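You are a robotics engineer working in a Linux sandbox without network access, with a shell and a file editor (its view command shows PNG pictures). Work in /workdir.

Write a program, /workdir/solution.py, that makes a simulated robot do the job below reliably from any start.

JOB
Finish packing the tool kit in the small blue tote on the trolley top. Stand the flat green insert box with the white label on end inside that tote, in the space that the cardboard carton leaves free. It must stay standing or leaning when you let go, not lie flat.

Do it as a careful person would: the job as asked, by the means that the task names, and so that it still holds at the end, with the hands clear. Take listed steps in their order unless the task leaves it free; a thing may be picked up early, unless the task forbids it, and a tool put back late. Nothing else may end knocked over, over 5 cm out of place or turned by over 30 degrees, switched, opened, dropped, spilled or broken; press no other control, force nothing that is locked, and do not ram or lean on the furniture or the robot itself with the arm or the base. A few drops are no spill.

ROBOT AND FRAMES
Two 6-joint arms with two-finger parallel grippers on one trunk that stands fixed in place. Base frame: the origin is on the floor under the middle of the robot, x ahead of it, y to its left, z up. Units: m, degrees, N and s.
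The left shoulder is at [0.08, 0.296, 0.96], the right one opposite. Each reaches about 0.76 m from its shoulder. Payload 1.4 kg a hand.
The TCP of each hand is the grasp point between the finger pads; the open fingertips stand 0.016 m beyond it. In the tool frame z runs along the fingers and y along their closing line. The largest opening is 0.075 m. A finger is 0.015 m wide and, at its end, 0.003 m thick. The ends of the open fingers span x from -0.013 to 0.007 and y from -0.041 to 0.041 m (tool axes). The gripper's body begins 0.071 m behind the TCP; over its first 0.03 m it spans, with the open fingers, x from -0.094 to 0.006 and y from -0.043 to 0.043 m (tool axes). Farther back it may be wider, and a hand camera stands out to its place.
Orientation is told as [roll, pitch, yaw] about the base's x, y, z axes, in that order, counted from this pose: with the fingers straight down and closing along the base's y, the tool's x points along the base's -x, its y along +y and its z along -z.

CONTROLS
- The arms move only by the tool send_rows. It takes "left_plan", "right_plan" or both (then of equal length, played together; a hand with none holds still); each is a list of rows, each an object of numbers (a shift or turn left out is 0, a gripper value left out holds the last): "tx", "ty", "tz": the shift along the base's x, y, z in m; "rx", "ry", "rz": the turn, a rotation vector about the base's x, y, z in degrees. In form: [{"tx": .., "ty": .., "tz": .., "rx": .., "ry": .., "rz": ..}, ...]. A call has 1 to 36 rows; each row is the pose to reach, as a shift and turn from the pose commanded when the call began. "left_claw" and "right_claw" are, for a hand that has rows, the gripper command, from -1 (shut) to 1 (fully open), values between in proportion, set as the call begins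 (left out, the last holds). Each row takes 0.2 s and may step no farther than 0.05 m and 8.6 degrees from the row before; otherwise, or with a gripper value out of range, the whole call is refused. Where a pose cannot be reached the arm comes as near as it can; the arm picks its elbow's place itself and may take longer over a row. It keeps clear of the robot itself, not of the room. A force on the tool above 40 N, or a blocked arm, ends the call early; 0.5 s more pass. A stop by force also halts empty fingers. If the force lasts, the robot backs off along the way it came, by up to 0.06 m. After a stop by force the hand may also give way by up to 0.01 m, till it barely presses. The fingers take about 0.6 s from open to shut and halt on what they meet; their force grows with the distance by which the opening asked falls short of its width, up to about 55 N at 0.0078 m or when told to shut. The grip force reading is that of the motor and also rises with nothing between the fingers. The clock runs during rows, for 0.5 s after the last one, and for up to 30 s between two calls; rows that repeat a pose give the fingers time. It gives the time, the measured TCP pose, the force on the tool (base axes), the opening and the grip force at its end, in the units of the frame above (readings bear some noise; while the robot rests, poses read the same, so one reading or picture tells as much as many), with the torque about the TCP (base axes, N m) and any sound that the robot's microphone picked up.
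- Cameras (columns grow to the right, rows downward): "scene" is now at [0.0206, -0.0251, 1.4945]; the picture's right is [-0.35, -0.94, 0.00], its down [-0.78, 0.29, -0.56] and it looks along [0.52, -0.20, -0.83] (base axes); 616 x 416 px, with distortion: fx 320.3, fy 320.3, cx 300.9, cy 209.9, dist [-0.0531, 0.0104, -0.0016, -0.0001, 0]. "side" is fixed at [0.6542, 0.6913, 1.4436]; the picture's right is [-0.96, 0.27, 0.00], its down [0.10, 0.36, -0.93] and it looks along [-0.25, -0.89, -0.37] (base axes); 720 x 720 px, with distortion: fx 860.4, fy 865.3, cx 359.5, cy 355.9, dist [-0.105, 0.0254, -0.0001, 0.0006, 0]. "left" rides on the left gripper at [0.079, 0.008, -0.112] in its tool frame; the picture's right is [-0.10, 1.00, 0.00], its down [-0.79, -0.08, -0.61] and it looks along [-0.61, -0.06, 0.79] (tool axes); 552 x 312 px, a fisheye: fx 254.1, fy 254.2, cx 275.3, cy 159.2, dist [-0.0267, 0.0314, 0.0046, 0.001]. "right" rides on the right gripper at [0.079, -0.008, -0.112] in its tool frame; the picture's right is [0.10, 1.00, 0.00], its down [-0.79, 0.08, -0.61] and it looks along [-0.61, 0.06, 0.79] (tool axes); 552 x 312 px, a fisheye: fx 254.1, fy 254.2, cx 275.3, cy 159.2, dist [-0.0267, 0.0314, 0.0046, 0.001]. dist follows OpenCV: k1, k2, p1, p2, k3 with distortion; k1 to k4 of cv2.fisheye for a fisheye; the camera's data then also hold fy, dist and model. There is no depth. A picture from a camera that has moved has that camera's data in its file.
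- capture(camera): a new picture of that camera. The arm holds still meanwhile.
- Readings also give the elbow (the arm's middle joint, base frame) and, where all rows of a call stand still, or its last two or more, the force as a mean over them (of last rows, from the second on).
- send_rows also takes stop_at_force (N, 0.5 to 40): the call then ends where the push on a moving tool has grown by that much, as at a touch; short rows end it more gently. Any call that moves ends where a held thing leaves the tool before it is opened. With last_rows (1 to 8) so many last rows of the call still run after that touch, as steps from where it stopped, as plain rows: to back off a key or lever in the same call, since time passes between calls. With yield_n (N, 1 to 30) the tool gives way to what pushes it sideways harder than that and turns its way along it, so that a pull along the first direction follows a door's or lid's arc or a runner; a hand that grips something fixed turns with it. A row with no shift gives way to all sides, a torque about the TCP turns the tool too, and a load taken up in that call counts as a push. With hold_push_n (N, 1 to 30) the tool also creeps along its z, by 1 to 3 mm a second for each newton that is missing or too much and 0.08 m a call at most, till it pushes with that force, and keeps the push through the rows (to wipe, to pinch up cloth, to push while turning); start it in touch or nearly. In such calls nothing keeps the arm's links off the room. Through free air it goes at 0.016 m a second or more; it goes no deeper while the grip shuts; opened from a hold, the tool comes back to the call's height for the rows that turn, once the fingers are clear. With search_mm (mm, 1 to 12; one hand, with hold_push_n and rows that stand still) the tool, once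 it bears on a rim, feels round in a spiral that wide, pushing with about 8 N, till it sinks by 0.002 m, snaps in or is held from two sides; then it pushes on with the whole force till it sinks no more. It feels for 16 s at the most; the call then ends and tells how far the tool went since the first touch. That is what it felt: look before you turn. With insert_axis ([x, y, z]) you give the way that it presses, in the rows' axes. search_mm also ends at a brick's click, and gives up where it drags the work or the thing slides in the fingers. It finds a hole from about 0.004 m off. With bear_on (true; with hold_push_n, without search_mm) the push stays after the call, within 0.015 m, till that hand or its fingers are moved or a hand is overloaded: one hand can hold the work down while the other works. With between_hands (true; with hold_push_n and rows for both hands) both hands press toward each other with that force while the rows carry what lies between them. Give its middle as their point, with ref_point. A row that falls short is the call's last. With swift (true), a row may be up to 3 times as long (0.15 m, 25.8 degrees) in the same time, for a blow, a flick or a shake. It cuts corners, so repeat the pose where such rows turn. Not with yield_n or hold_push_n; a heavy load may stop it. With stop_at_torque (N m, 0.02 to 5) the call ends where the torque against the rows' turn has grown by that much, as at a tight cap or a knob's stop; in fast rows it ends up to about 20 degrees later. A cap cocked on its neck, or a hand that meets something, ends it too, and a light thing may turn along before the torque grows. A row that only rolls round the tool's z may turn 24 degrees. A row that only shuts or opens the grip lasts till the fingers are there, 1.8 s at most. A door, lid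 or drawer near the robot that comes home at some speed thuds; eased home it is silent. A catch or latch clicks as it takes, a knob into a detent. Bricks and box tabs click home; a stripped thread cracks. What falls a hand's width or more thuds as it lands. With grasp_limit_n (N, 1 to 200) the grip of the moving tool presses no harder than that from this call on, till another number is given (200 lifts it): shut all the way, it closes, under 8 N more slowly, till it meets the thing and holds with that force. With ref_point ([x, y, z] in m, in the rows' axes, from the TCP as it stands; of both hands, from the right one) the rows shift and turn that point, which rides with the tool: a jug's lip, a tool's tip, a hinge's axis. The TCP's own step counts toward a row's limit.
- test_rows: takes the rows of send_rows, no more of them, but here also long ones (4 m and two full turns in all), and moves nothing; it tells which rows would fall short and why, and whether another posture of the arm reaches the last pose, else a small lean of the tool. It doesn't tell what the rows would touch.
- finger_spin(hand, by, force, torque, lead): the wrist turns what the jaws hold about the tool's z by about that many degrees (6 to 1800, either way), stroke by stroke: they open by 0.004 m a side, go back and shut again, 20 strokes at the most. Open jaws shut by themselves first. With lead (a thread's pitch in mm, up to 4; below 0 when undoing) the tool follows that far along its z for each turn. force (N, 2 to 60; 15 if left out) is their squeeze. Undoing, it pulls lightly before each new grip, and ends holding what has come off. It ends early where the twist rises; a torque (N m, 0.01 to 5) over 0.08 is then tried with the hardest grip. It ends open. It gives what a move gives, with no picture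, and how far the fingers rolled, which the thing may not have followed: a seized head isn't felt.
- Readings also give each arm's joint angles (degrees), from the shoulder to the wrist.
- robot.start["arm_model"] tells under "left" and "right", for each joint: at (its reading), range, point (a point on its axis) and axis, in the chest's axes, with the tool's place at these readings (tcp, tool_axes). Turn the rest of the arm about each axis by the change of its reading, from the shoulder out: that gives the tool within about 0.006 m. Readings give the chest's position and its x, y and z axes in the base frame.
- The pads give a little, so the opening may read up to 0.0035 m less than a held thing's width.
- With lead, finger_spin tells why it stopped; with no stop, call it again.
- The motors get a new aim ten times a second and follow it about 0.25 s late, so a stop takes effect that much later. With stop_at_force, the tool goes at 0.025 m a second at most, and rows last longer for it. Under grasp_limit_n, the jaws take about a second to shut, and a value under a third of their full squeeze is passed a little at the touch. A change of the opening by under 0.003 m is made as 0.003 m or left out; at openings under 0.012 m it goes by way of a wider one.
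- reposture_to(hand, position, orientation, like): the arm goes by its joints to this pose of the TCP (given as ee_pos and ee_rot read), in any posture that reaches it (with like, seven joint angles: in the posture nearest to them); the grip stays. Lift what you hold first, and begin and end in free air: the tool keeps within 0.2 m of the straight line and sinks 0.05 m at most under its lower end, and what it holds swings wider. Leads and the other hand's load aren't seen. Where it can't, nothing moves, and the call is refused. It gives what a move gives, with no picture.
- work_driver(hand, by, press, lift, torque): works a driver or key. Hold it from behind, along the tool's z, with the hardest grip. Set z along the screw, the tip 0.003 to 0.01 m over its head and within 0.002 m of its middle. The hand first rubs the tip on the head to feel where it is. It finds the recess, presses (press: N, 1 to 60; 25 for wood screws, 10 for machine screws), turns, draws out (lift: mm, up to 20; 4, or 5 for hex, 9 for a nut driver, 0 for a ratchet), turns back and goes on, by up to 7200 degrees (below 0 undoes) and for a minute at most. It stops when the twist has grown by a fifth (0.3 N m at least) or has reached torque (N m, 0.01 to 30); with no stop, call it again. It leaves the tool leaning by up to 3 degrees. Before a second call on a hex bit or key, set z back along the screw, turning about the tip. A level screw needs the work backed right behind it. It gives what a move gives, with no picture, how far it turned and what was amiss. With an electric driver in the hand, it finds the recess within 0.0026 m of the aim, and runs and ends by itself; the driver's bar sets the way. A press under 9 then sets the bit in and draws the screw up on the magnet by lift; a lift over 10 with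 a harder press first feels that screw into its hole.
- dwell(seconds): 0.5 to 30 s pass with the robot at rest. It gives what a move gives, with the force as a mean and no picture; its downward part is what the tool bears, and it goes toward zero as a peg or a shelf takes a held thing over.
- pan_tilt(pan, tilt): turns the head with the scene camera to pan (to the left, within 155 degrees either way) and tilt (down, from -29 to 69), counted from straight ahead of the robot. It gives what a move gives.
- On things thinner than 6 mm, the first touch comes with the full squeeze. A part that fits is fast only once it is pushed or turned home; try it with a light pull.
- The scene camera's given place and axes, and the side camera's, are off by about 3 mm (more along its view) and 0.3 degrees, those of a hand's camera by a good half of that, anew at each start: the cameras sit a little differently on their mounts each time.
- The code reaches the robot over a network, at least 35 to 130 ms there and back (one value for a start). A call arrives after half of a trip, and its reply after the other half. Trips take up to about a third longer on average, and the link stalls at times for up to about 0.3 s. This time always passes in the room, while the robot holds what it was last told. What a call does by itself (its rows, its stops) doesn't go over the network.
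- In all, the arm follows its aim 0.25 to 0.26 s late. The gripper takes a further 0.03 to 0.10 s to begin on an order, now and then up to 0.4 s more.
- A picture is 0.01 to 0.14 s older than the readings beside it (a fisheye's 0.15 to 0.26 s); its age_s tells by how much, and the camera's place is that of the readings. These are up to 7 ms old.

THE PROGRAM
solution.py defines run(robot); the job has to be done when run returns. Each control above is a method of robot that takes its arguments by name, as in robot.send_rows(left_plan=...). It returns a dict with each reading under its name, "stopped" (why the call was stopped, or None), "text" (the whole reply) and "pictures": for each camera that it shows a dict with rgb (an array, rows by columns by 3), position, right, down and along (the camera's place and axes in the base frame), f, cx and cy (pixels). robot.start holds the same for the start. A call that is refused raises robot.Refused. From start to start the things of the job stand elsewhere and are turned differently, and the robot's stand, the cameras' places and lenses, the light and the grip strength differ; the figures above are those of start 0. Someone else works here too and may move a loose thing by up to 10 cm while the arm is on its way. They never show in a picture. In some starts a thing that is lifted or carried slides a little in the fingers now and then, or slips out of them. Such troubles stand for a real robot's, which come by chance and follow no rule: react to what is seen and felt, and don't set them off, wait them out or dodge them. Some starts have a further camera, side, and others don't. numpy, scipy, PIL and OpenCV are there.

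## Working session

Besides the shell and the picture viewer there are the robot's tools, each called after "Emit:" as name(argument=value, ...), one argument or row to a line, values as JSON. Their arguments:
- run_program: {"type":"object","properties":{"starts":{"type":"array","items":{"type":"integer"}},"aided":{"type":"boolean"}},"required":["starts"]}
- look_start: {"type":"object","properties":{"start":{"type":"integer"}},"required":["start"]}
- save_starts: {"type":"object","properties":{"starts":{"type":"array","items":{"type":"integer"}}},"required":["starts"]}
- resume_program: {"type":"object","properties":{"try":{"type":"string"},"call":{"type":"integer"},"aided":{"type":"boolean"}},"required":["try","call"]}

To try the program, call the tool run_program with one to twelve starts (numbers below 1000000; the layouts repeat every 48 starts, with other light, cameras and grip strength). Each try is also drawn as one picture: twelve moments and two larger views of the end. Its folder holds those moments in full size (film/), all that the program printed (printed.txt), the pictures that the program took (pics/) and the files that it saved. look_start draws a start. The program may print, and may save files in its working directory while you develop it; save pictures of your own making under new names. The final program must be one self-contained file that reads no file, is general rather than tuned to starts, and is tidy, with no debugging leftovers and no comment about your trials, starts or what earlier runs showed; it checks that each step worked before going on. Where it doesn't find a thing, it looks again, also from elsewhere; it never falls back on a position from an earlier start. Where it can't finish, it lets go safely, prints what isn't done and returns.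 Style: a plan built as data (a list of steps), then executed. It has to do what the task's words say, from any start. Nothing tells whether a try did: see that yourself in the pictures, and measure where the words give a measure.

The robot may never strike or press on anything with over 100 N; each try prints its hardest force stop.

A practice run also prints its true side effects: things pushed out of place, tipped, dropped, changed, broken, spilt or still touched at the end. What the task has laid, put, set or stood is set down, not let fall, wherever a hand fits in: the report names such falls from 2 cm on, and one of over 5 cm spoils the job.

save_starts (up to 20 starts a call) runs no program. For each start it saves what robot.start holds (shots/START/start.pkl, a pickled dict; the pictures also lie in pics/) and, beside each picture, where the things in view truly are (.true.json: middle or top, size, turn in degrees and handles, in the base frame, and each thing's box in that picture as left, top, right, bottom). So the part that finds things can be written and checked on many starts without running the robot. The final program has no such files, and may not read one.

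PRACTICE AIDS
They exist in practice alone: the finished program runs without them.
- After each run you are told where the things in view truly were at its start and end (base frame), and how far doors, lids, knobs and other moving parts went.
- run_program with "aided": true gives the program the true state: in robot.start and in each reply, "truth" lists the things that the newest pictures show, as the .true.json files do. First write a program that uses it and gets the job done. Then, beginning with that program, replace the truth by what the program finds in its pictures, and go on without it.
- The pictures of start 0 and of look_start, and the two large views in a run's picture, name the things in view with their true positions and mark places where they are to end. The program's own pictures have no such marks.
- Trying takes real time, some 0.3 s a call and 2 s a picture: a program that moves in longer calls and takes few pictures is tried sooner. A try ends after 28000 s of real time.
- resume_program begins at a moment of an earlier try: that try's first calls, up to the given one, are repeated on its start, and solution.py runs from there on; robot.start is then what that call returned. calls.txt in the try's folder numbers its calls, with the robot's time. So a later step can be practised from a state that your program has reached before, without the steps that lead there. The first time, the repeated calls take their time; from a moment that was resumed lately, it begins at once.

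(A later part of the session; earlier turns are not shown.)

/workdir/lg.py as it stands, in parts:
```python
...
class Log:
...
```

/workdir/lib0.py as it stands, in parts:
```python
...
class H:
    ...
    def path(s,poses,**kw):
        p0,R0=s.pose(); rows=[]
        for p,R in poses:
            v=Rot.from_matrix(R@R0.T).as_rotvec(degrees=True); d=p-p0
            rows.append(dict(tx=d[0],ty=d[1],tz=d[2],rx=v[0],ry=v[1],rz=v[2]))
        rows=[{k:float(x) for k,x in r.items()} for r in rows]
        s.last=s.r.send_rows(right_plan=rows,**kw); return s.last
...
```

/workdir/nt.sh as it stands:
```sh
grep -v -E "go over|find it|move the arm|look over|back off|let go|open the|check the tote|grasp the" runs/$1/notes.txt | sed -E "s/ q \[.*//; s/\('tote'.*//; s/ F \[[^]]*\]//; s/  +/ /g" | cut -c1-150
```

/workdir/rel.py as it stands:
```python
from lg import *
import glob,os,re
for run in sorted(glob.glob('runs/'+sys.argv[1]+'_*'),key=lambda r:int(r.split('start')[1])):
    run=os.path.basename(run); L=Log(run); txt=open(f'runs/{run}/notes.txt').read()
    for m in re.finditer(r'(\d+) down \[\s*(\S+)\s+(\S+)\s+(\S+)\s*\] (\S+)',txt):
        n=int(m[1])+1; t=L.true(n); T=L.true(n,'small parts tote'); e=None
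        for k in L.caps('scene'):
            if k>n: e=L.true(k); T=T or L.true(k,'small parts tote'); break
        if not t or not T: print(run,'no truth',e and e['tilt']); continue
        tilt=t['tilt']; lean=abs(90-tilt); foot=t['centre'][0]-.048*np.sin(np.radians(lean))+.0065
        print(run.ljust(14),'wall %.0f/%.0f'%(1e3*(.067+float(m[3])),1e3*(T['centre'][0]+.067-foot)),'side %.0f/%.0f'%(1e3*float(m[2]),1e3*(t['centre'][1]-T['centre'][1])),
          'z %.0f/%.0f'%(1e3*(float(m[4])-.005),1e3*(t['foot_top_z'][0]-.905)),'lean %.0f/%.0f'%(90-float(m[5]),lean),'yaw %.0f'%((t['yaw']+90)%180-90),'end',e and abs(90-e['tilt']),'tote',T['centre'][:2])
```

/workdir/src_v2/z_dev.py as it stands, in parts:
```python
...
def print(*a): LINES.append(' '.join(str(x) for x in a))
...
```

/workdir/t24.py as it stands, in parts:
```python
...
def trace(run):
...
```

Emit:
resume_program(
  try="019_start97",
  call=200,
  aided=true,
)

```text
start 97: the program ran to its end; ended at 313 s after 26 calls; force stops 0; side effects: none; picture: runs/020_start97/film.png
truly, at the start (base frame, m): carbide insert box middle [0.607, -0.263, 0.906], turned 176.0 degrees; small parts tote middle [0.5, -0.081, 0.95], turned -90.0 degrees; drawing middle [0.712, 0.26, 0.9], its own corners [[0.542, 0.197, 0.9], [0.829, 0.121, 0.901], [0.882, 0.324, 0.9], [0.595, 0.4, 0.899]], 100% lying open; circlips carton middle [0.5, -0.136, 0.925], turned -90.0 degrees
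truly, at the end (base frame, m): carbide insert box middle [0.546, -0.032, 0.953], turned 179.0 degrees; small parts tote middle [0.5, -0.081, 0.95], turned -90.0 degrees; circlips carton middle [0.5, -0.136, 0.925], turned -90.0 degrees; gauge case middle [0.8, -0.2, 0.917], turned -90.0 degrees; twist drill middle [0.806, -0.235, 0.94], turned -104.0 degrees; drawing middle [0.712, 0.26, 0.9], its own corners [[0.542, 0.197, 0.9], [0.829, 0.121, 0.901], [0.882, 0.324, 0.9], [0.595, 0.4, 0.899]], 100% lying open
!find_the_box_and !find_the_box_and Not done: the b
```

```bash
cd /workdir && cut -c1-200 runs/020_start97/notes.txt
```

```text
1 move the arm out of the view: t 271.4 [0.2794, -0.3207, 1.1831] [-0.8, -48.0, -6.0] F [0.5, 1.8, 2.8] w 0.0536 0.1 q [ -3.8 -27.7  85.   74.7  92.5   1.5]
      [3 scene] ('box', [0.546, -0.032, 0.953], 179.0, 74, [0.905, 1.001]) ('tote', [0.5, -0.081], -90.0)
   9 lookout 0.624 [ 0.007   0.01    0.004   0.9501 -0.2389 -2.1082]
   11 lookout 0.757 [ 0.0106  0.0042  0.0103  1.1265 -5.5242 -2.6233]
Trouble: could not find the box and a move for it: the box is not to be seen on the top
14 move the arm out of the view: t 294.8 [0.2815, -0.32, 1.182] [0.6, -48.1, -5.9] F [1.3, -1.6, 3.8] w 0.0746 0.0 q [ -5.4 -27.7  85.5  74.1  89.8   0.4]
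   22 lookout 0.641 [ 0.0063  0.0109  0.0027  1.3761 -0.4652 -2.1453]
   24 lookout 0.757 [ 0.0108  0.0036  0.0109  1.061  -5.7057 -2.3226]
Trouble: could not find the box and a move for it: the box is not to be seen on the top
Not done: the box does not stand in the tote.
```

Emit:
run_program(
  starts=[111,112,114,115,144,145,147,148,149,150,151,153],
  aided=true,
)

```text
start 111: the program ran to its end; ended at 73 s after 52 calls; force stops 0; side effects: none; picture: runs/021_start111/film.png
truly, at the start (base frame, m): carbide insert box middle [0.504, -0.27, 0.906], turned -42.0 degrees; small parts tote middle [0.6, -0.031, 0.95], turned -90.0 degrees; circlips carton middle [0.6, -0.086, 0.925], turned -90.0 degrees; ring gauge middle [0.5, 0.335, 0.528], turned -90.0 degrees; steel bush middle [0.55, -0.255, 0.54], turned -90.0 degrees; hand tap middle [0.479, -0.148, 0.526], turned 60.0 degrees; flange nut middle [0.48, 0.135, 0.528], turned -90.0 degrees; hand tap middle [0.548, 0.203, 0.524], turned 40.0 degrees
truly, at the end (base frame, m): carbide insert box middle [0.646, 0.007, 0.953], turned 179.0 degrees; small parts tote middle [0.6, -0.031, 0.95], turned -90.0 degrees; ring gauge middle [0.5, 0.335, 0.528], turned -90.0 degrees; flange nut middle [0.48, 0.135, 0.528], turned -90.0 degrees; hand tap middle [0.548, 0.203, 0.524], turned 40.0 degrees
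carry stand The job is done

start 112: the program ran to its end; ended at 59 s after 42 calls; force stops 0; side effects: none; picture: runs/021_start112/film.png
truly, at the start (base frame, m): carbide insert box middle [0.473, -0.294, 0.906], turned -90.0 degrees; small parts tote middle [0.5, -0.081, 0.95], turned -90.0 degrees; drawing middle [0.712, 0.26, 0.9], its own corners [[0.542, 0.197, 0.9], [0.829, 0.121, 0.901], [0.882, 0.324, 0.9], [0.595, 0.4, 0.899]], 100% lying open; circlips carton middle [0.5, -0.136, 0.925], turned -90.0 degrees
truly, at the end (base frame, m): carbide insert box middle [0.545, -0.035, 0.953], turned 0.0 degrees; small parts tote middle [0.5, -0.081, 0.95], turned -90.0 degrees; circlips carton middle [0.5, -0.136, 0.925], turned -90.0 degrees; drawing middle [0.712, 0.26, 0.9], its own corners [[0.542, 0.197, 0.9], [0.829, 0.121, 0.901], [0.882, 0.324, 0.9], [0.595, 0.4, 0.899]], 100% lying open
carry !close_in_on_it:_ stand The job is done

start 114: the program ran to its end; ended at 87 s after 63 calls; force stops 0; side effects: none; picture: runs/021_start114/film.png
truly, at the start (base frame, m): carbide insert box middle [0.467, -0.277, 0.906], turned 131.0 degrees; small parts tote middle [0.55, -0.081, 0.95], turned -90.0 degrees; circlips carton middle [0.55, -0.136, 0.925], turned -90.0 degrees; hand tap middle [0.429, -0.198, 0.526], turned 60.0 degrees; ring gauge middle [0.45, 0.285, 0.528], turned -90.0 degrees; steel bush middle [0.5, -0.305, 0.54], turned -90.0 degrees; flange nut middle [0.43, 0.085, 0.528], turned -90.0 degrees; hand tap middle [0.498, 0.153, 0.524], turned 40.0 degrees
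truly, at the end (base frame, m): carbide insert box middle [0.595, -0.038, 0.953], turned 0.0 degrees; small parts tote middle [0.55, -0.081, 0.95], turned -90.0 degrees; ring gauge middle [0.45, 0.285, 0.528], turned -90.0 degrees; flange nut middle [0.43, 0.085, 0.528], turned -90.0 degrees; circlips carton middle [0.55, -0.136, 0.925], turned -90.0 degrees; hand tap middle [0.498, 0.153, 0.524], turned 40.0 degrees
carry !find_it_with_the carry stand The job is done

start 115: the program ran to its end; ended at 87 s after 59 calls; force stops 0; side effects: none; picture: runs/021_start115/film.png
truly, at the start (base frame, m): carbide insert box middle [0.575, -0.402, 0.906], turned 131.0 degrees; small parts tote middle [0.6, -0.081, 0.95], turned -90.0 degrees; circlips carton middle [0.6, -0.136, 0.925], turned -90.0 degrees; ring gauge middle [0.5, 0.285, 0.528], turned -90.0 degrees; hand tap middle [0.479, -0.198, 0.526], turned 60.0 degrees; steel bush middle [0.55, -0.305, 0.54], turned -90.0 degrees
truly, at the end (base frame, m): carbide insert box middle [0.645, -0.036, 0.953], turned 0.0 degrees; small parts tote middle [0.6, -0.081, 0.95], turned -90.0 degrees; ring gauge middle [0.5, 0.285, 0.528], turned -90.0 degrees
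carry !find_it_with_the carry stand The job is done

start 144: the program ran to its end; ended at 82 s after 64 calls; force stops 0; side effects: none; picture: runs/021_start144/film.png
truly, at the start (base frame, m): carbide insert box middle [0.477, -0.297, 0.906], turned 14.0 degrees; small parts tote middle [0.55, -0.031, 0.95], turned -90.0 degrees; circlips carton middle [0.55, -0.086, 0.925], turned -90.0 degrees; hand tap middle [0.429, -0.148, 0.526], turned 60.0 degrees; flange nut middle [0.43, 0.135, 0.528], turned -90.0 degrees; ring gauge middle [0.45, 0.335, 0.528], turned -90.0 degrees; steel bush middle [0.5, -0.255, 0.54], turned -90.0 degrees; hand tap middle [0.498, 0.203, 0.524], turned 40.0 degrees
truly, at the end (base frame, m): carbide insert box middle [0.596, 0.009, 0.953], turned -178.0 degrees; small parts tote middle [0.55, -0.031, 0.95], turned -90.0 degrees; flange nut middle [0.43, 0.135, 0.528], turned -90.0 degrees; ring gauge middle [0.45, 0.335, 0.528], turned -90.0 degrees; hand tap middle [0.498, 0.203, 0.524], turned 40.0 degrees; circlips carton middle [0.55, -0.086, 0.925], turned -90.0 degrees
carry stand The job is done

start 145: the program ran to its end; ended at 76 s after 55 calls; force stops 0; side effects: none; picture: runs/021_start145/film.png
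truly, at the start (base frame, m): carbide insert box middle [0.607, -0.263, 0.906], turned 176.0 degrees; small parts tote middle [0.5, -0.081, 0.95], turned -90.0 degrees; drawing middle [0.712, 0.26, 0.9], its own corners [[0.542, 0.197, 0.9], [0.829, 0.121, 0.901], [0.882, 0.324, 0.9], [0.595, 0.4, 0.899]], 100% lying open; circlips carton middle [0.5, -0.136, 0.925], turned -90.0 degrees
truly, at the end (base frame, m): carbide insert box middle [0.546, -0.036, 0.953], turned 1.0 degrees; small parts tote middle [0.5, -0.081, 0.95], turned -90.0 degrees; circlips carton middle [0.5, -0.136, 0.925], turned -90.0 degrees; drawing middle [0.712, 0.26, 0.9], its own corners [[0.542, 0.197, 0.9], [0.829, 0.121, 0.901], [0.882, 0.324, 0.9], [0.595, 0.4, 0.899]], 100% lying open
carry stand The job is done

start 147: the program ran to its end; ended at 99 s after 70 calls; force stops 0; side effects: none; picture: runs/021_start147/film.png
truly, at the start (base frame, m): carbide insert box middle [0.488, -0.259, 0.906], turned 130.0 degrees; small parts tote middle [0.5, -0.031, 0.95], turned -90.0 degrees; circlips carton middle [0.5, -0.086, 0.925], turned -90.0 degrees; twist drill middle [0.806, -0.185, 0.94], turned -104.0 degrees; gauge case middle [0.8, -0.15, 0.917], turned -90.0 degrees
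truly, at the end (base frame, m): carbide insert box middle [0.546, 0.011, 0.953], turned 1.0 degrees; small parts tote middle [0.5, -0.031, 0.95], turned -90.0 degrees; circlips carton middle [0.5, -0.086, 0.925], turned -90.0 degrees
carry stand !tip_it_upright_o stand The job is done

start 148: the program ran to its end; ended at 170 s after 124 calls; force stops 0; side effects: none; picture: runs/021_start148/film.png
truly, at the start (base frame, m): carbide insert box middle [0.48, -0.365, 0.906], turned 34.0 degrees; small parts tote middle [0.5, -0.081, 0.95], turned -90.0 degrees; drawing middle [0.712, 0.26, 0.9], its own corners [[0.542, 0.197, 0.9], [0.829, 0.121, 0.901], [0.882, 0.324, 0.9], [0.595, 0.4, 0.899]], 100% lying open; circlips carton middle [0.5, -0.136, 0.925], turned -90.0 degrees
truly, at the end (base frame, m): carbide insert box middle [0.545, -0.032, 0.953], turned -179.0 degrees; small parts tote middle [0.5, -0.081, 0.95], turned -90.0 degrees; circlips carton middle [0.5, -0.136, 0.925], turned -90.0 degrees; drawing middle [0.712, 0.26, 0.9], its own corners [[0.542, 0.197, 0.9], [0.829, 0.121, 0.901], [0.882, 0.324, 0.9], [0.595, 0.4, 0.899]], 100% lying open
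carry SLIP !carry_the_box_to carry SLIP !carry_the_box_to carry !find_it_with_the carry SLIP !carry_the_box_to carry SLIP !lift_it:_stopped carry stand The job is done

start 149: the program ran to its end; ended at 69 s after 50 calls; force stops 0; side effects: none; picture: runs/021_start149/film.png
truly, at the start (base frame, m): carbide insert box middle [0.626, -0.259, 0.906], turned -104.0 degrees; small parts tote middle [0.55, -0.031, 0.95], turned -90.0 degrees; circlips carton middle [0.55, -0.086, 0.925], turned -90.0 degrees; hand tap middle [0.429, -0.148, 0.526], turned 60.0 degrees; flange nut middle [0.43, 0.135, 0.528], turned -90.0 degrees; ring gauge middle [0.45, 0.335, 0.528], turned -90.0 degrees; steel bush middle [0.5, -0.255, 0.54], turned -90.0 degrees; hand tap middle [0.498, 0.203, 0.524], turned 40.0 degrees
truly, at the end (base frame, m): carbide insert box middle [0.596, 0.003, 0.953], turned 1.0 degrees; small parts tote middle [0.55, -0.031, 0.95], turned -90.0 degrees; flange nut middle [0.43, 0.135, 0.528], turned -90.0 degrees; ring gauge middle [0.45, 0.335, 0.528], turned -90.0 degrees; hand tap middle [0.498, 0.203, 0.524], turned 40.0 degrees; circlips carton middle [0.55, -0.086, 0.925], turned -90.0 degrees
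hook stand The job is done

start 150: the program ran to its end; ended at 81 s after 63 calls; force stops 0; side effects: none; picture: runs/021_start150/film.png
truly, at the start (base frame, m): carbide insert box middle [0.593, -0.221, 0.906], turned 143.0 degrees; small parts tote middle [0.55, -0.031, 0.95], turned -90.0 degrees; circlips carton middle [0.55, -0.086, 0.925], turned -90.0 degrees; hand tap middle [0.429, -0.148, 0.526], turned 60.0 degrees; flange nut middle [0.43, 0.135, 0.528], turned -90.0 degrees; ring gauge middle [0.45, 0.335, 0.528], turned -90.0 degrees; steel bush middle [0.5, -0.255, 0.54], turned -90.0 degrees; hand tap middle [0.498, 0.203, 0.524], turned 40.0 degrees
truly, at the end (base frame, m): carbide insert box middle [0.597, 0.008, 0.953], turned 0.0 degrees; small parts tote middle [0.55, -0.031, 0.95], turned -90.0 degrees; flange nut middle [0.43, 0.135, 0.528], turned -90.0 degrees; ring gauge middle [0.45, 0.335, 0.528], turned -90.0 degrees; circlips carton middle [0.55, -0.086, 0.925], turned -90.0 degrees; hand tap middle [0.498, 0.203, 0.524], turned 40.0 degrees
carry stand The job is done

start 151: the program ran to its end; ended at 124 s after 86 calls; force stops 0; side effects: none; picture: runs/021_start151/film.png
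truly, at the start (base frame, m): carbide insert box middle [0.482, -0.243, 0.906], turned 155.0 degrees; small parts tote middle [0.6, -0.081, 0.95], turned -90.0 degrees; circlips carton middle [0.6, -0.136, 0.925], turned -90.0 degrees; ring gauge middle [0.5, 0.285, 0.528], turned -90.0 degrees; hand tap middle [0.479, -0.198, 0.526], turned 60.0 degrees; steel bush middle [0.55, -0.305, 0.54], turned -90.0 degrees
truly, at the end (base frame, m): carbide insert box middle [0.649, -0.056, 0.953], turned 0.0 degrees; small parts tote middle [0.6, -0.081, 0.95], turned -90.0 degrees; ring gauge middle [0.5, 0.285, 0.528], turned -90.0 degrees
carry !close_in_on_it:_ carry stand SLIP !lift_it:_stopped stand The job is done

start 153: the program ran to its end; ended at 79 s after 55 calls; force stops 0; side effects: none; picture: runs/021_start153/film.png
truly, at the start (base frame, m): carbide insert box middle [0.6, -0.366, 0.906], turned 48.0 degrees; small parts tote middle [0.55, -0.031, 0.95], turned -90.0 degrees; circlips carton middle [0.55, -0.086, 0.925], turned -90.0 degrees; ring gauge middle [0.45, 0.335, 0.528], turned -90.0 degrees; hand tap middle [0.429, -0.148, 0.526], turned 60.0 degrees; steel bush middle [0.5, -0.255, 0.54], turned -90.0 degrees; flange nut middle [0.43, 0.135, 0.528], turned -90.0 degrees; hand tap middle [0.498, 0.203, 0.524], turned 40.0 degrees
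truly, at the end (base frame, m): carbide insert box middle [0.596, 0.018, 0.953], turned -176.0 degrees; small parts tote middle [0.55, -0.031, 0.95], turned -90.0 degrees; ring gauge middle [0.45, 0.335, 0.528], turned -90.0 degrees; flange nut middle [0.43, 0.135, 0.528], turned -90.0 degrees; hand tap middle [0.498, 0.203, 0.524], turned 40.0 degrees; circlips carton middle [0.55, -0.086, 0.925], turned -90.0 degrees
carry stand The job is done
```

```bash
cd /workdir && python rel.py 021; python - <<'E'
from t24 import *
for run in sorted(glob.glob('runs/021_*')):
    run=os.path.basename(run); T=trace(run); L=Log(run)
    el=min(o['right_joint angles'][3] for nm,kw,o in L.L if nm=='send_rows')
    print(run.ljust(14),' '.join('%.0f/%.0f'%(1e3*d[2],F[2]) for n,st,d,F,p in T if st=='grasp the box'),'| foot',' '.join('%.0f/%.0f'%(1e3*a[2][2],a[3][2]) for a,b in zip(T,T[1:]) if b[1]=='let it lean on the wall'),'| maxF %.0f'%max(np.linalg.norm(t[3]) for t in T),'elbow',el,'short',sum('short' in o.get('text','') for nm,kw,o in L.L))
E
for s in 112 114 115 147 151; do echo == $s; grep -B4 -A1 "Trouble" runs/021_start$s/notes.txt | sed -E "s/ q \[.*//; s/\('tote'.*//; s/ F \[[^]]*\]//; s/  +/ /g" | cut -c1-150; done
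```

```text
021_start111   wall 30/29 side 36/38 z -1/0 lean 16/16 yaw -1 end 17 tote [0.6, -0.031]
021_start112   wall 29/30 side 46/46 z 3/3 lean 15/14 yaw 0 end 17 tote [0.5, -0.081]
021_start114   wall 32/31 side 44/43 z 0/0 lean 16/15 yaw -2 end 18 tote [0.55, -0.081]
021_start115   wall 32/30 side 45/45 z -1/0 lean 17/15 yaw 1 end 17 tote [0.6, -0.081]
021_start144   wall 29/28 side 42/40 z -1/0 lean 15/15 yaw 0 end 16 tote [0.55, -0.031]
021_start145   wall 30/26 side 46/44 z 0/1 lean 15/13 yaw -1 end 16 tote [0.5, -0.081]
021_start147   wall 28/27 side 42/42 z 4/0 lean 15/13 yaw 1 end 16 tote [0.5, -0.031]
021_start148   wall 30/30 side 45/48 z 0/0 lean 15/15 yaw -1 end 17 tote [0.5, -0.081]
021_start149   wall 29/27 side 31/34 z -1/0 lean 15/13 yaw 0 end 16 tote [0.55, -0.031]
021_start150   wall 29/28 side 41/39 z 4/4 lean 15/16 yaw -1 end 16 tote [0.55, -0.031]
021_start151   wall 30/22 side 25/24 z 8/0 lean 15/8 yaw -5 end 13 tote [0.6, -0.081]
021_start153   wall 28/26 side 46/47 z -2/0 lean 15/13 yaw -3 end 15 tote [0.55, -0.031]
021_start111   -6/2 -5/1 | foot -0/-3 | maxF 17 elbow 36.9 short 0
021_start112   -3/3 | foot -3/2 | maxF 13 elbow 49.9 short 0
021_start114   -2/0 -3/2 | foot 13/1 | maxF 13 elbow 44.4 short 0
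021_start115   -8/-0 -6/1 | foot -1/-3 | maxF 12 elbow 43.7 short 0
021_start144   -8/3 -9/2 | foot -2/4 | maxF 14 elbow 44.9 short 0
021_start145   -8/2 -3/1 | foot 3/1 | maxF 13 elbow 47.3 short 0
021_start147   -3/1 -2/1 -2/1 | foot -6/2 | maxF 14 elbow 47.9 short 0
021_start148   -5/1 -3/1 -5/2 -5/2 -4/3 -3/2 | foot -2/3 | maxF 11 elbow 59.3 short 0
021_start149   -3/0 | foot 0/-2 | maxF 17 elbow 34.0 short 0
021_start150   -8/-0 0/-0 | foot -2/-1 | maxF 14 elbow 44.3 short 0
021_start151   -13/4 -6/2 -5/1 | foot 0/-3 | maxF 15 elbow 34.6 short 0
021_start153   -16/3 -3/3 | foot 1/4 | maxF 15 elbow 51.0 short 0
== 112
 [5 right] ('box', [0.421, -0.269, 0.906], -88.0, 0, [0.9, 0.913]) 
 5 sight 1.0 [-0.0109 0.0011 -0.0034 -2.3177 0.6834 -0.3894]
5 find it with the hand's camera: t 10.7 [0.4777, -0.3144, 0.9749] [-6.4, -10.8, 92.0] w 0.0619 0.0
 8 miss 0.109 [-0.0021 -0.0039 0.0251] [-0.014 -0.0067 -0.0118 -2.6519 0.8799 0.1829]
Trouble: could not close in on it: the box is not where it was
11 back off: t 14.5 [0.4686, -0.3158, 0.98] [-4.7, -7.3, 91.6] w 0.0619 0.0
== 114
 4 MOVE carry True [ 0.4732 -0.2745] 131.485 [ 0.0028 -0. 0.0115] [-0.1736 0. -0.9848] [ 0.42 -0.27]
5 go over the box: t 10.5 [0.4571, -0.2576, 0.9713] [0.4, -11.0, -48.5] w 0.0619 0.1
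 [6 right] ('box', [0.504, -0.322, 0.906], 133.0, 0, [0.9, 0.913]) 
 6 sight 1.0 [ 0.0217 -0.0318 0.002 1.1404 1.6473 3.0655]
Trouble: could not find it with the hand's camera: the box is not where it was
 [7 scene] ('box', [0.529, -0.352, 0.906], 133.0, 0, [0.9, 0.913]) 
== 115
 4 MOVE carry True [ 0.5742 -0.4003] 131.047 [ 0.008 -0. 0.0119] [-0.5 0. -0.866] [ 0.47 -0.37]
5 go over the box: t 10.6 [0.5542, -0.384, 0.9724] [-0.1, -30.8, -48.8] w 0.0621 0.0
 [6 right] ('box', [0.595, -0.343, 0.906], 132.0, 0, [0.9, 0.913]) 
 6 sight 1.0 [ 0.0279 0.0551 -0.0068 -2.7028 -0.5467 1.4733]
Trouble: could not find it with the hand's camera: the box is not where it was
9 back off: t 12.7 [0.5466, -0.3714, 1.0182] [0.5, -31.4, -49.2] w 0.0621 0.0
== 147
30 lift it: t 43.9 [0.3804, -0.2444, 0.9398] [0.2, 19.3, 120.0] w 0.0398 16.0
 [31 right] ('box', [0.396, -0.272, 0.929], 119.0, 0, [0.922, 0.935]) 
 31 held 0.953 [ 0.0012 -0.002 -0.0011 0.1733 0.1609 1.6061] [0.0374 0.0029 0.0104] 0.967
31 check the grip: t 43.9 [0.3804, -0.2444, 0.9398] [0.2, 19.3, 120.0] w 0.0398 16.0
Trouble: could not tip it upright over the tote: the box cannot be stood from this grip
33 rise out of the tote: t 43.9 [0.3804, -0.2444, 0.9398] [0.2, 19.3, 120.0] w 0.0398 16.0
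== 151
 6 sight 1.0 [ 0.0062 -0.0087 -0.0067 -0.1745 3.8767 -0.3413]
6 find it with the hand's camera: t 10.4 [0.4609, -0.2298, 0.9737] [0.6, -40.7, -24.5] w 0.062 0.0
 [9 right] ('box', [0.535, -0.256, 0.906], 156.0, 0, [0.9, 0.913]) 
 9 miss 0.424 [-0.0024 -0.0057 0.0096] [-0.0046 -0.0105 0.0039 -0.9672 4.8383 0.0643]
Trouble: could not close in on it: the box is not where it was
12 back off: t 14.9 [0.4635, -0.2365, 0.9739] [-2.2, -36.2, -23.7] w 0.062 0.0
--
 48 miss 0.962 [-0.0005 0.0004 0. ] [ 0.0016 -0.0072 -0.0007 -1.8986 0.7736 0.1746]
48 bring the fingers round it: t 63.8 [0.4549, -0.2203, 0.9174] [1.9, 17.8, 119.7] w 0.0624 0.1
49 grasp the box: t 67.2 [0.4545, -0.2208, 0.9173] [2.0, 17.9, 119.7] w 0.0396 16.3
 STOP 51 stopped in row 2 (right hand): the held thing left the tool; the commanded pose is now the measured one
Trouble: could not lift it: stopped in row 2 (right hand): the held thing left the tool; the commanded pose is now the measured one
 [52 scene] ('box', [0.466, -0.249, 0.906], 118.0, 0, [0.9, 0.913]) 
```

```bash
cd /workdir && sh nt.sh 021_start151 | tail -32; python t24.py 021_start151 | tail -16; grep -E "^\s+\[(7|8)[0-9] " runs/021_start151/notes.txt | cut -c1-200
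```

```text
64 bring the fingers round it: t 89.6 [0.4505, -0.2218, 0.9175] [1.6, 16.8, 119.6] w 0.0624 0.1
67 lift it: t 95.2 [0.45, -0.2221, 0.9338] [2.3, 17.0, 119.8] w 0.0396 16.0
 [68 right] ('box', [0.464, -0.249, 0.923], 120.0, 1, [0.915, 0.93]) 
 68 held 0.946 [ 0. 0.0008 0.0002 0.2927 0.1483 -1.0151] [ 0.0348 -0.0015 0.0129] 0.993
68 check the grip: t 95.2 [0.45, -0.2221, 0.9338] [2.3, 17.0, 119.8] w 0.0396 16.0
 68 stand 270.0 0.009 [ 0.045 -0.036] 74.5
69 tip it upright over the tote: t 102.2 [0.6233, -0.0361, 1.1145] [0.4, -70.9, -1.4] w 0.0396 16.6
 [70 right] ('box', [0.631, -0.035, 1.086], -171.0, 93, [1.038, 1.135]) 
 70 held 0.953 [-0.0011 0.0001 0.0026 -0.6205 -2.6795 0.2426] [ 0.0352 -0.0012 0.0141] 1.0
70 check the grip again: t 102.2 [0.6233, -0.0361, 1.1145] [0.4, -70.9, -1.4] w 0.0396 16.6
 71 check tote 0.676 [ 0.0001 0.0007 -0. -0.0004 0.001 0.4259] (np.float64(-0.093), np.float64(-0.01499999999999993), np.float64(-0.093), np.float64(-
 71 stand 270.0 0.01 [ 0.045 -0.036] 74.5
 [74 right] ('box', [0.62, -0.026, 1.037], -23.0, 87, [0.988, 1.086]) 
 74 held 0.957 [-0.0001 -0.0004 0.0001 0.3608 -0.5194 0.21 ] [ 0.0353 -0.0009 0.0139] 1.0
 74 tote 0.855 [ 0.0029 -0.0101 -0.0051 -0.8934 1.4774 -0.874 ]
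74 dip its foot into the tote: t 105.2 [0.6171, -0.0312, 1.0668] [2.0, -64.7, -1.8] w 0.0396 17.2
 74 stand 270.0 0.009 [ 0.035 -0.036] 74.5
 [76 right] ('box', [0.63, -0.047, 0.996], -5.0, 84, [0.947, 1.044]) 
 76 held 0.961 [ 0.0034 0. 0.0034 0.0443 -0.5249 0.2034] [ 0.0398 -0.0009 0.0157] 0.875
 76 tote 0.871 [ 0.0002 0.0016 0.0004 -0.1904 -0.011 -0.1535]
76 lower it further: t 107.3 [0.6278, -0.0503, 1.0314] [-0.9, -59.9, 0.0] w 0.0398 16.9
 76 stand 270.0 0.009 [ 0.025 -0.036] 74.5
 79 foot miss [ 0.0016 0.0005 0.0083 0.2597 -0.093 -0.0102]
 79 down [ 0.0253 -0.0373 0.0134] 74.588
 [80 right] ('box', [0.645, -0.057, 0.954], -5.0, 82, [0.905, 1.002]) 
80 set its foot on the floor: t 110.9 [0.6451, -0.0601, 0.9977] [-0.6, -53.7, -0.3] w 0.0393 17.3
81 let it lean on the wall: t 113.1 [0.6449, -0.0595, 0.9982] [-0.6, -53.8, -0.3] w 0.0543 0.0
82 draw the fingers back: t 114.8 [0.621, -0.0607, 1.0107] [-1.2, -53.2, 0.0] w 0.0543 0.0
83 rise out of the tote: t 117.8 [0.6226, -0.0355, 1.1118] [1.0, -70.7, -2.0] w 0.0543 0.0
 [86 scene] ('box', [0.649, -0.056, 0.953], 0.0, 77, [0.905, 1.001]) 
86 find the box and a move for it: t 122.4 [0.278, -0.3224, 1.196] [0.4, -49.6, -6.7] w 0.0543 0.1
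The job is done.
61 close in on it         cmd-meas [-1.  1. -4.] F [ 2.5 -0.2  2.1] p [ 0.4542 -0.2279  0.9378]
63 bring the fingers roun cmd-meas [-1.  1. -5.] F [ 1.  -1.3  1.9] p [ 0.4505 -0.2218  0.9175]
65 grasp the box          cmd-meas [-1.  2. -5.] F [ 1.1 -0.1  1.3] p [ 0.4504 -0.2224  0.9174]
66 lift it                cmd-meas [2. 2. 5.] F [-3.3 -1.4 -2.8] p [ 0.448  -0.2229  0.9282]
67 lift it                cmd-meas [ 2.  2. 10.] F [-0.6 -0.2 -3.4] p [ 0.45   -0.2221  0.9338]
69 tip it upright over th cmd-meas [3. 5. 5.] F [-3.2 -1.5 -2.3] p [ 0.6233 -0.0361  1.1145]
72 dip its foot into the  cmd-meas [ 2.  2. -3.] F [5.8 3.3 3.3] p [ 0.6191 -0.0302  1.0766]
73 dip its foot into the  cmd-meas [ 4.  0. -0.] F [3.2 3.5 2. ] p [ 0.6171 -0.0312  1.0668]
75 lower it further       cmd-meas [ 3. -1.  1.] F [-7.1 -3.6 -3.6] p [ 0.6278 -0.0503  1.0314]
77 set its foot on the fl cmd-meas [ 3. -0.  1.] F [-12.8  -5.4  -5.2] p [ 0.6435 -0.0604  0.9977]
78 set its foot on the fl cmd-meas [-1. -2. -9.] F [4.3 2.7 3.4] p [ 0.6481 -0.0586  0.9976]
79 set its foot on the fl cmd-meas [ 2. -0.  0.] F [-7.5 -3.2 -3. ] p [ 0.6451 -0.0601  0.9977]
81 let it lean on the wal cmd-meas [ 2. -1. -0.] F [-4.4 -2.2 -3. ] p [ 0.6449 -0.0595  0.9982]
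82 draw the fingers back  cmd-meas [-2.  1.  8.] F [8.  3.9 2.7] p [ 0.621  -0.0607  1.0107]
83 rise out of the tote   cmd-meas [-2.  0. 10.] F [-4.2 -3.1 -3.4] p [ 0.6226 -0.0355  1.1118]
84 move the arm out of th cmd-meas [-3. -0. -2.] F [1.9 2.  3.4] p [ 0.278  -0.3224  1.196 ]
      [70 right] ('box', [0.631, -0.035, 1.086], -171.0, 93, [1.038, 1.135]) ('tote', [0.6, -0.081], -90.0)
      [74 right] ('box', [0.62, -0.026, 1.037], -23.0, 87, [0.988, 1.086]) ('tote', [0.6, -0.081], -90.0)
      [76 right] ('box', [0.63, -0.047, 0.996], -5.0, 84, [0.947, 1.044]) ('tote', [0.6, -0.081], -90.0)
      [80 right] ('box', [0.645, -0.057, 0.954], -5.0, 82, [0.905, 1.002]) ('tote', [0.6, -0.081], -90.0)
      [86 scene] ('box', [0.649, -0.056, 0.953], 0.0, 77, [0.905, 1.001]) ('tote', [0.6, -0.081], -90.0)
```

```bash
cd /workdir && cat t20.py; cat t19.py | head -60
```

```text
from t19 import *
def tl(t): return (90-t['tilt'])*abs(np.cos(np.radians(t['yaw'])))
def tfoot(t,T): return T['centre'][0]+.067-(t['centre'][0]-.048*np.sin(np.radians(tl(t)))+.0065)
R=[]
for c in C:
    face=Face(*c['face']); held=np.linalg.inv(squared(c['grip'])); tote=c['tote']; k=0; row=[]
    h,t,T=c['down']
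    if t is None: continue
    # grip on the table: believed pitch of the box under the camera against the readings
    for n,kind in c['ev']:
        if kind not in('held','tote'): continue
        p,hh,tt=c['pics'][n]
        if kind=='held':
            near=seen_from(p,hh); held,face,fit,vis=retempl(near,held,face,k<2); k+=1
        else:
            X,f=fit_tote(p,tote,RE,45)
            if f>.6: tote=X
            b=c['tote']@np.linalg.inv(tote)@hh@held; foot=(np.linalg.inv(c['tote'])@b@FOOT)[:3,3]
            row+=[lean(b)-tl(tt),1e3*(.067-abs(foot[1])-tfoot(tt,T))] if tt else [np.nan]*2
    b=c['tote']@np.linalg.inv(tote)@h@held; foot=(np.linalg.inv(c['tote'])@b@FOOT)[:3,3]
    row=row[-4:]+[lean(b)-tl(t),1e3*(.067-abs(foot[1])-tfoot(t,T)),1e3*(foot[2]-.005)]
    R.append(row); print(c['run'].ljust(13),np.round(row,1),'tilt %.0f'%tiltof(np.linalg.inv(held)))
R=np.array(R); print(np.nanmean(R,0),np.nanstd(R,0)); print(np.nanmean(R[:,4:6]-R[:,2:4],0),np.nanstd(R[:,4:6]-R[:,2:4],0))
from lg import *
C=pickle.load(open('cases.pkl','rb'))
IF=(0.012,0.002,0.008,2,15,4); HH=(0.012, 0.002, 0.004, 0.05, 0.05, 0.05); RE=(0.012, 0.012, 0.012, 5, 5, 5)
def truelean(t):
    # lean toward +x of the upper end
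    a=np.radians(t['yaw']); l=90-t['tilt']; return l*abs(np.cos(a))
def lean(b): return np.degrees(np.arcsin(b[0,0]))
def chain(c,variant):
    face=Face(*c['face']); held=np.linalg.inv(squared(c['grip'])); tote=c['tote']; rows=[]; first=True
    for n,k in c['ev']:
        if k not in('held','tote'): continue
        p,h,t=c['pics'][n]
        if k=='tote':
            T,f=fit_tote(p,tote,RE,45)
            if f>.6: tote=T
            continue
        near=seen_from(p,h); old=held
        held,face,fit,vis=variant(near,held,face,first); first=False
        rows.append((n,difference(held,old)[4],fit,vis))
    h,t,T=c['down']; b=c['tote']@np.linalg.inv(tote)@h@held
    foot=(np.linalg.inv(c['tote'])@b@FOOT)[:3,3]
    if t is None: return None
    tl=abs(90-t['tilt']); tf=T['centre'][0]+.067-(t['centre'][0]-.048*np.sin(np.radians(tl))+.0065)
    return rows,lean(b)-tl*abs(np.cos(np.radians(t['yaw']))),1e3*(.067-abs(foot[1])-tf),1e3*(foot[2]-.005-(t['foot_top_z'][0]-.905)),difference(tote,c['tote'])[4]
def base(near,held,face,first):
    vis=np.isfinite(face_view(near,held,face.label_up)).mean()
    if vis>.7: held,fit=track_face(near,face,turn('y',(0,-15,15,-30,30))@held,IF)
    else: held,fit=track_face(near,face,[held],HH)
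    return held,face,fit,vis
def retempl(near,held,face,first):
    held,face,fit,vis=base(near,held,face,first)
    if first: face=Face(face.label_up,face_view(near,held,face.label_up))
    return held,face,fit,vis
def run(variant,show=True):
    E=[]
    for c in C:
        r=chain(c,variant)
        if r is None: continue
        E.append(r[1:4])
        if show: print(c['run'].ljust(12),'lean %+.1f foot %+.1f z %+.1f tote pitch %+.1f |'%r[1:],' '.join('%+.1f(%.2f,%.2f)'%x[1:] for x in r[0]))
    E=np.array(E); print(variant.__name__,'mean',E.mean(0),'sd',E.std(0),'min',E.min(0),'max',E.max(0))
if __name__=='__main__':
    run(globals()[sys.argv[1]],len(sys.argv)>2)
```

```bash
cd /workdir && cat t18.py
```

```text
# replay of the in-hand chain for the last stand move of each run
from lg import *
import re,glob,os
S=(0.02,0.02,0.008,4,4,10); AG=(0.006,0.006,0.006,1.5,1.5,3)
def cases(pats):
    out=[]
    for pat in pats:
      for run in sorted(glob.glob('runs/'+pat+'_*'),key=lambda r:int(r.split('start')[1])):
        run=os.path.basename(run); txt=open(f'runs/{run}/notes.txt').read()
        if ' down [' not in txt: continue
        txt=txt[:txt.rindex(' down [')+20]; txt=txt[txt.rindex('MOVE stand')-6:]
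        up='True' in txt.split('\n')[0]
        ev=[(int(a),b) for a,b in re.findall(r'^\s+(\d+) (sight|miss|held|tote|down)',txt,re.M)]
        L=Log(run); n0=int(txt.split()[0]) if txt.split()[0].isdigit() else int(txt.split()[1])
        pic=L.pic(n0); tote=find_tote(pic)
        m=re.search(r'MOVE stand \w+ \[\s*(\S+)\s+(\S+?)\s*\] (\S+)',txt); b=shift(float(m[1]),float(m[2]),TOP+BOX[2]/2)@turn('z',float(m[3]))
        c=dict(run=run,up=up,tote=tote,box=b,pics={n:(L.pic(n),L.hand(n).pose,L.true(n)) for n,k in ev if k!='down'},ev=ev)
        nd=ev[-1][0]; c['down']=(L.hand(nd).pose,L.true(nd+1) if L.L[nd][0]=='capture' else None,L.true(n0,'small parts tote'))
        p=c['pics'][ev[0][0]][0]; x,y,z=b[:3,3]
        gs=[b]+[g if g[:3,0]@b[:3,0]>0 else g@turn('z',180) for g in match_box(p,TOP,(x-.1,x+.1,y-.1,y+.1),up,.4)]
        seen,sh=max((fit_box(p,g,up,S,10) for g in gs),key=lambda f:f[1]-0.01*np.linalg.norm(difference(f[0],b)[3:5]))
        c['face']=Face(up,face_view(p,seen,up)); c['seen0']=seen
        for n,k in ev:
            if k=='miss':
                seen,_=track_face(c['pics'][n][0],c['face'],[seen],AG); c['grip']=np.linalg.inv(seen)@c['pics'][n][1]
        c['seen']=seen
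        out.append(c)
    return out
if __name__=='__main__':
    C=[c for c in cases(['013','014','016','017']) if c['run']!='013_start10']
    for c in C: c['face']=tuple(c['face'])
    pickle.dump(C,open('cases.pkl','wb')); print(len(C))
```

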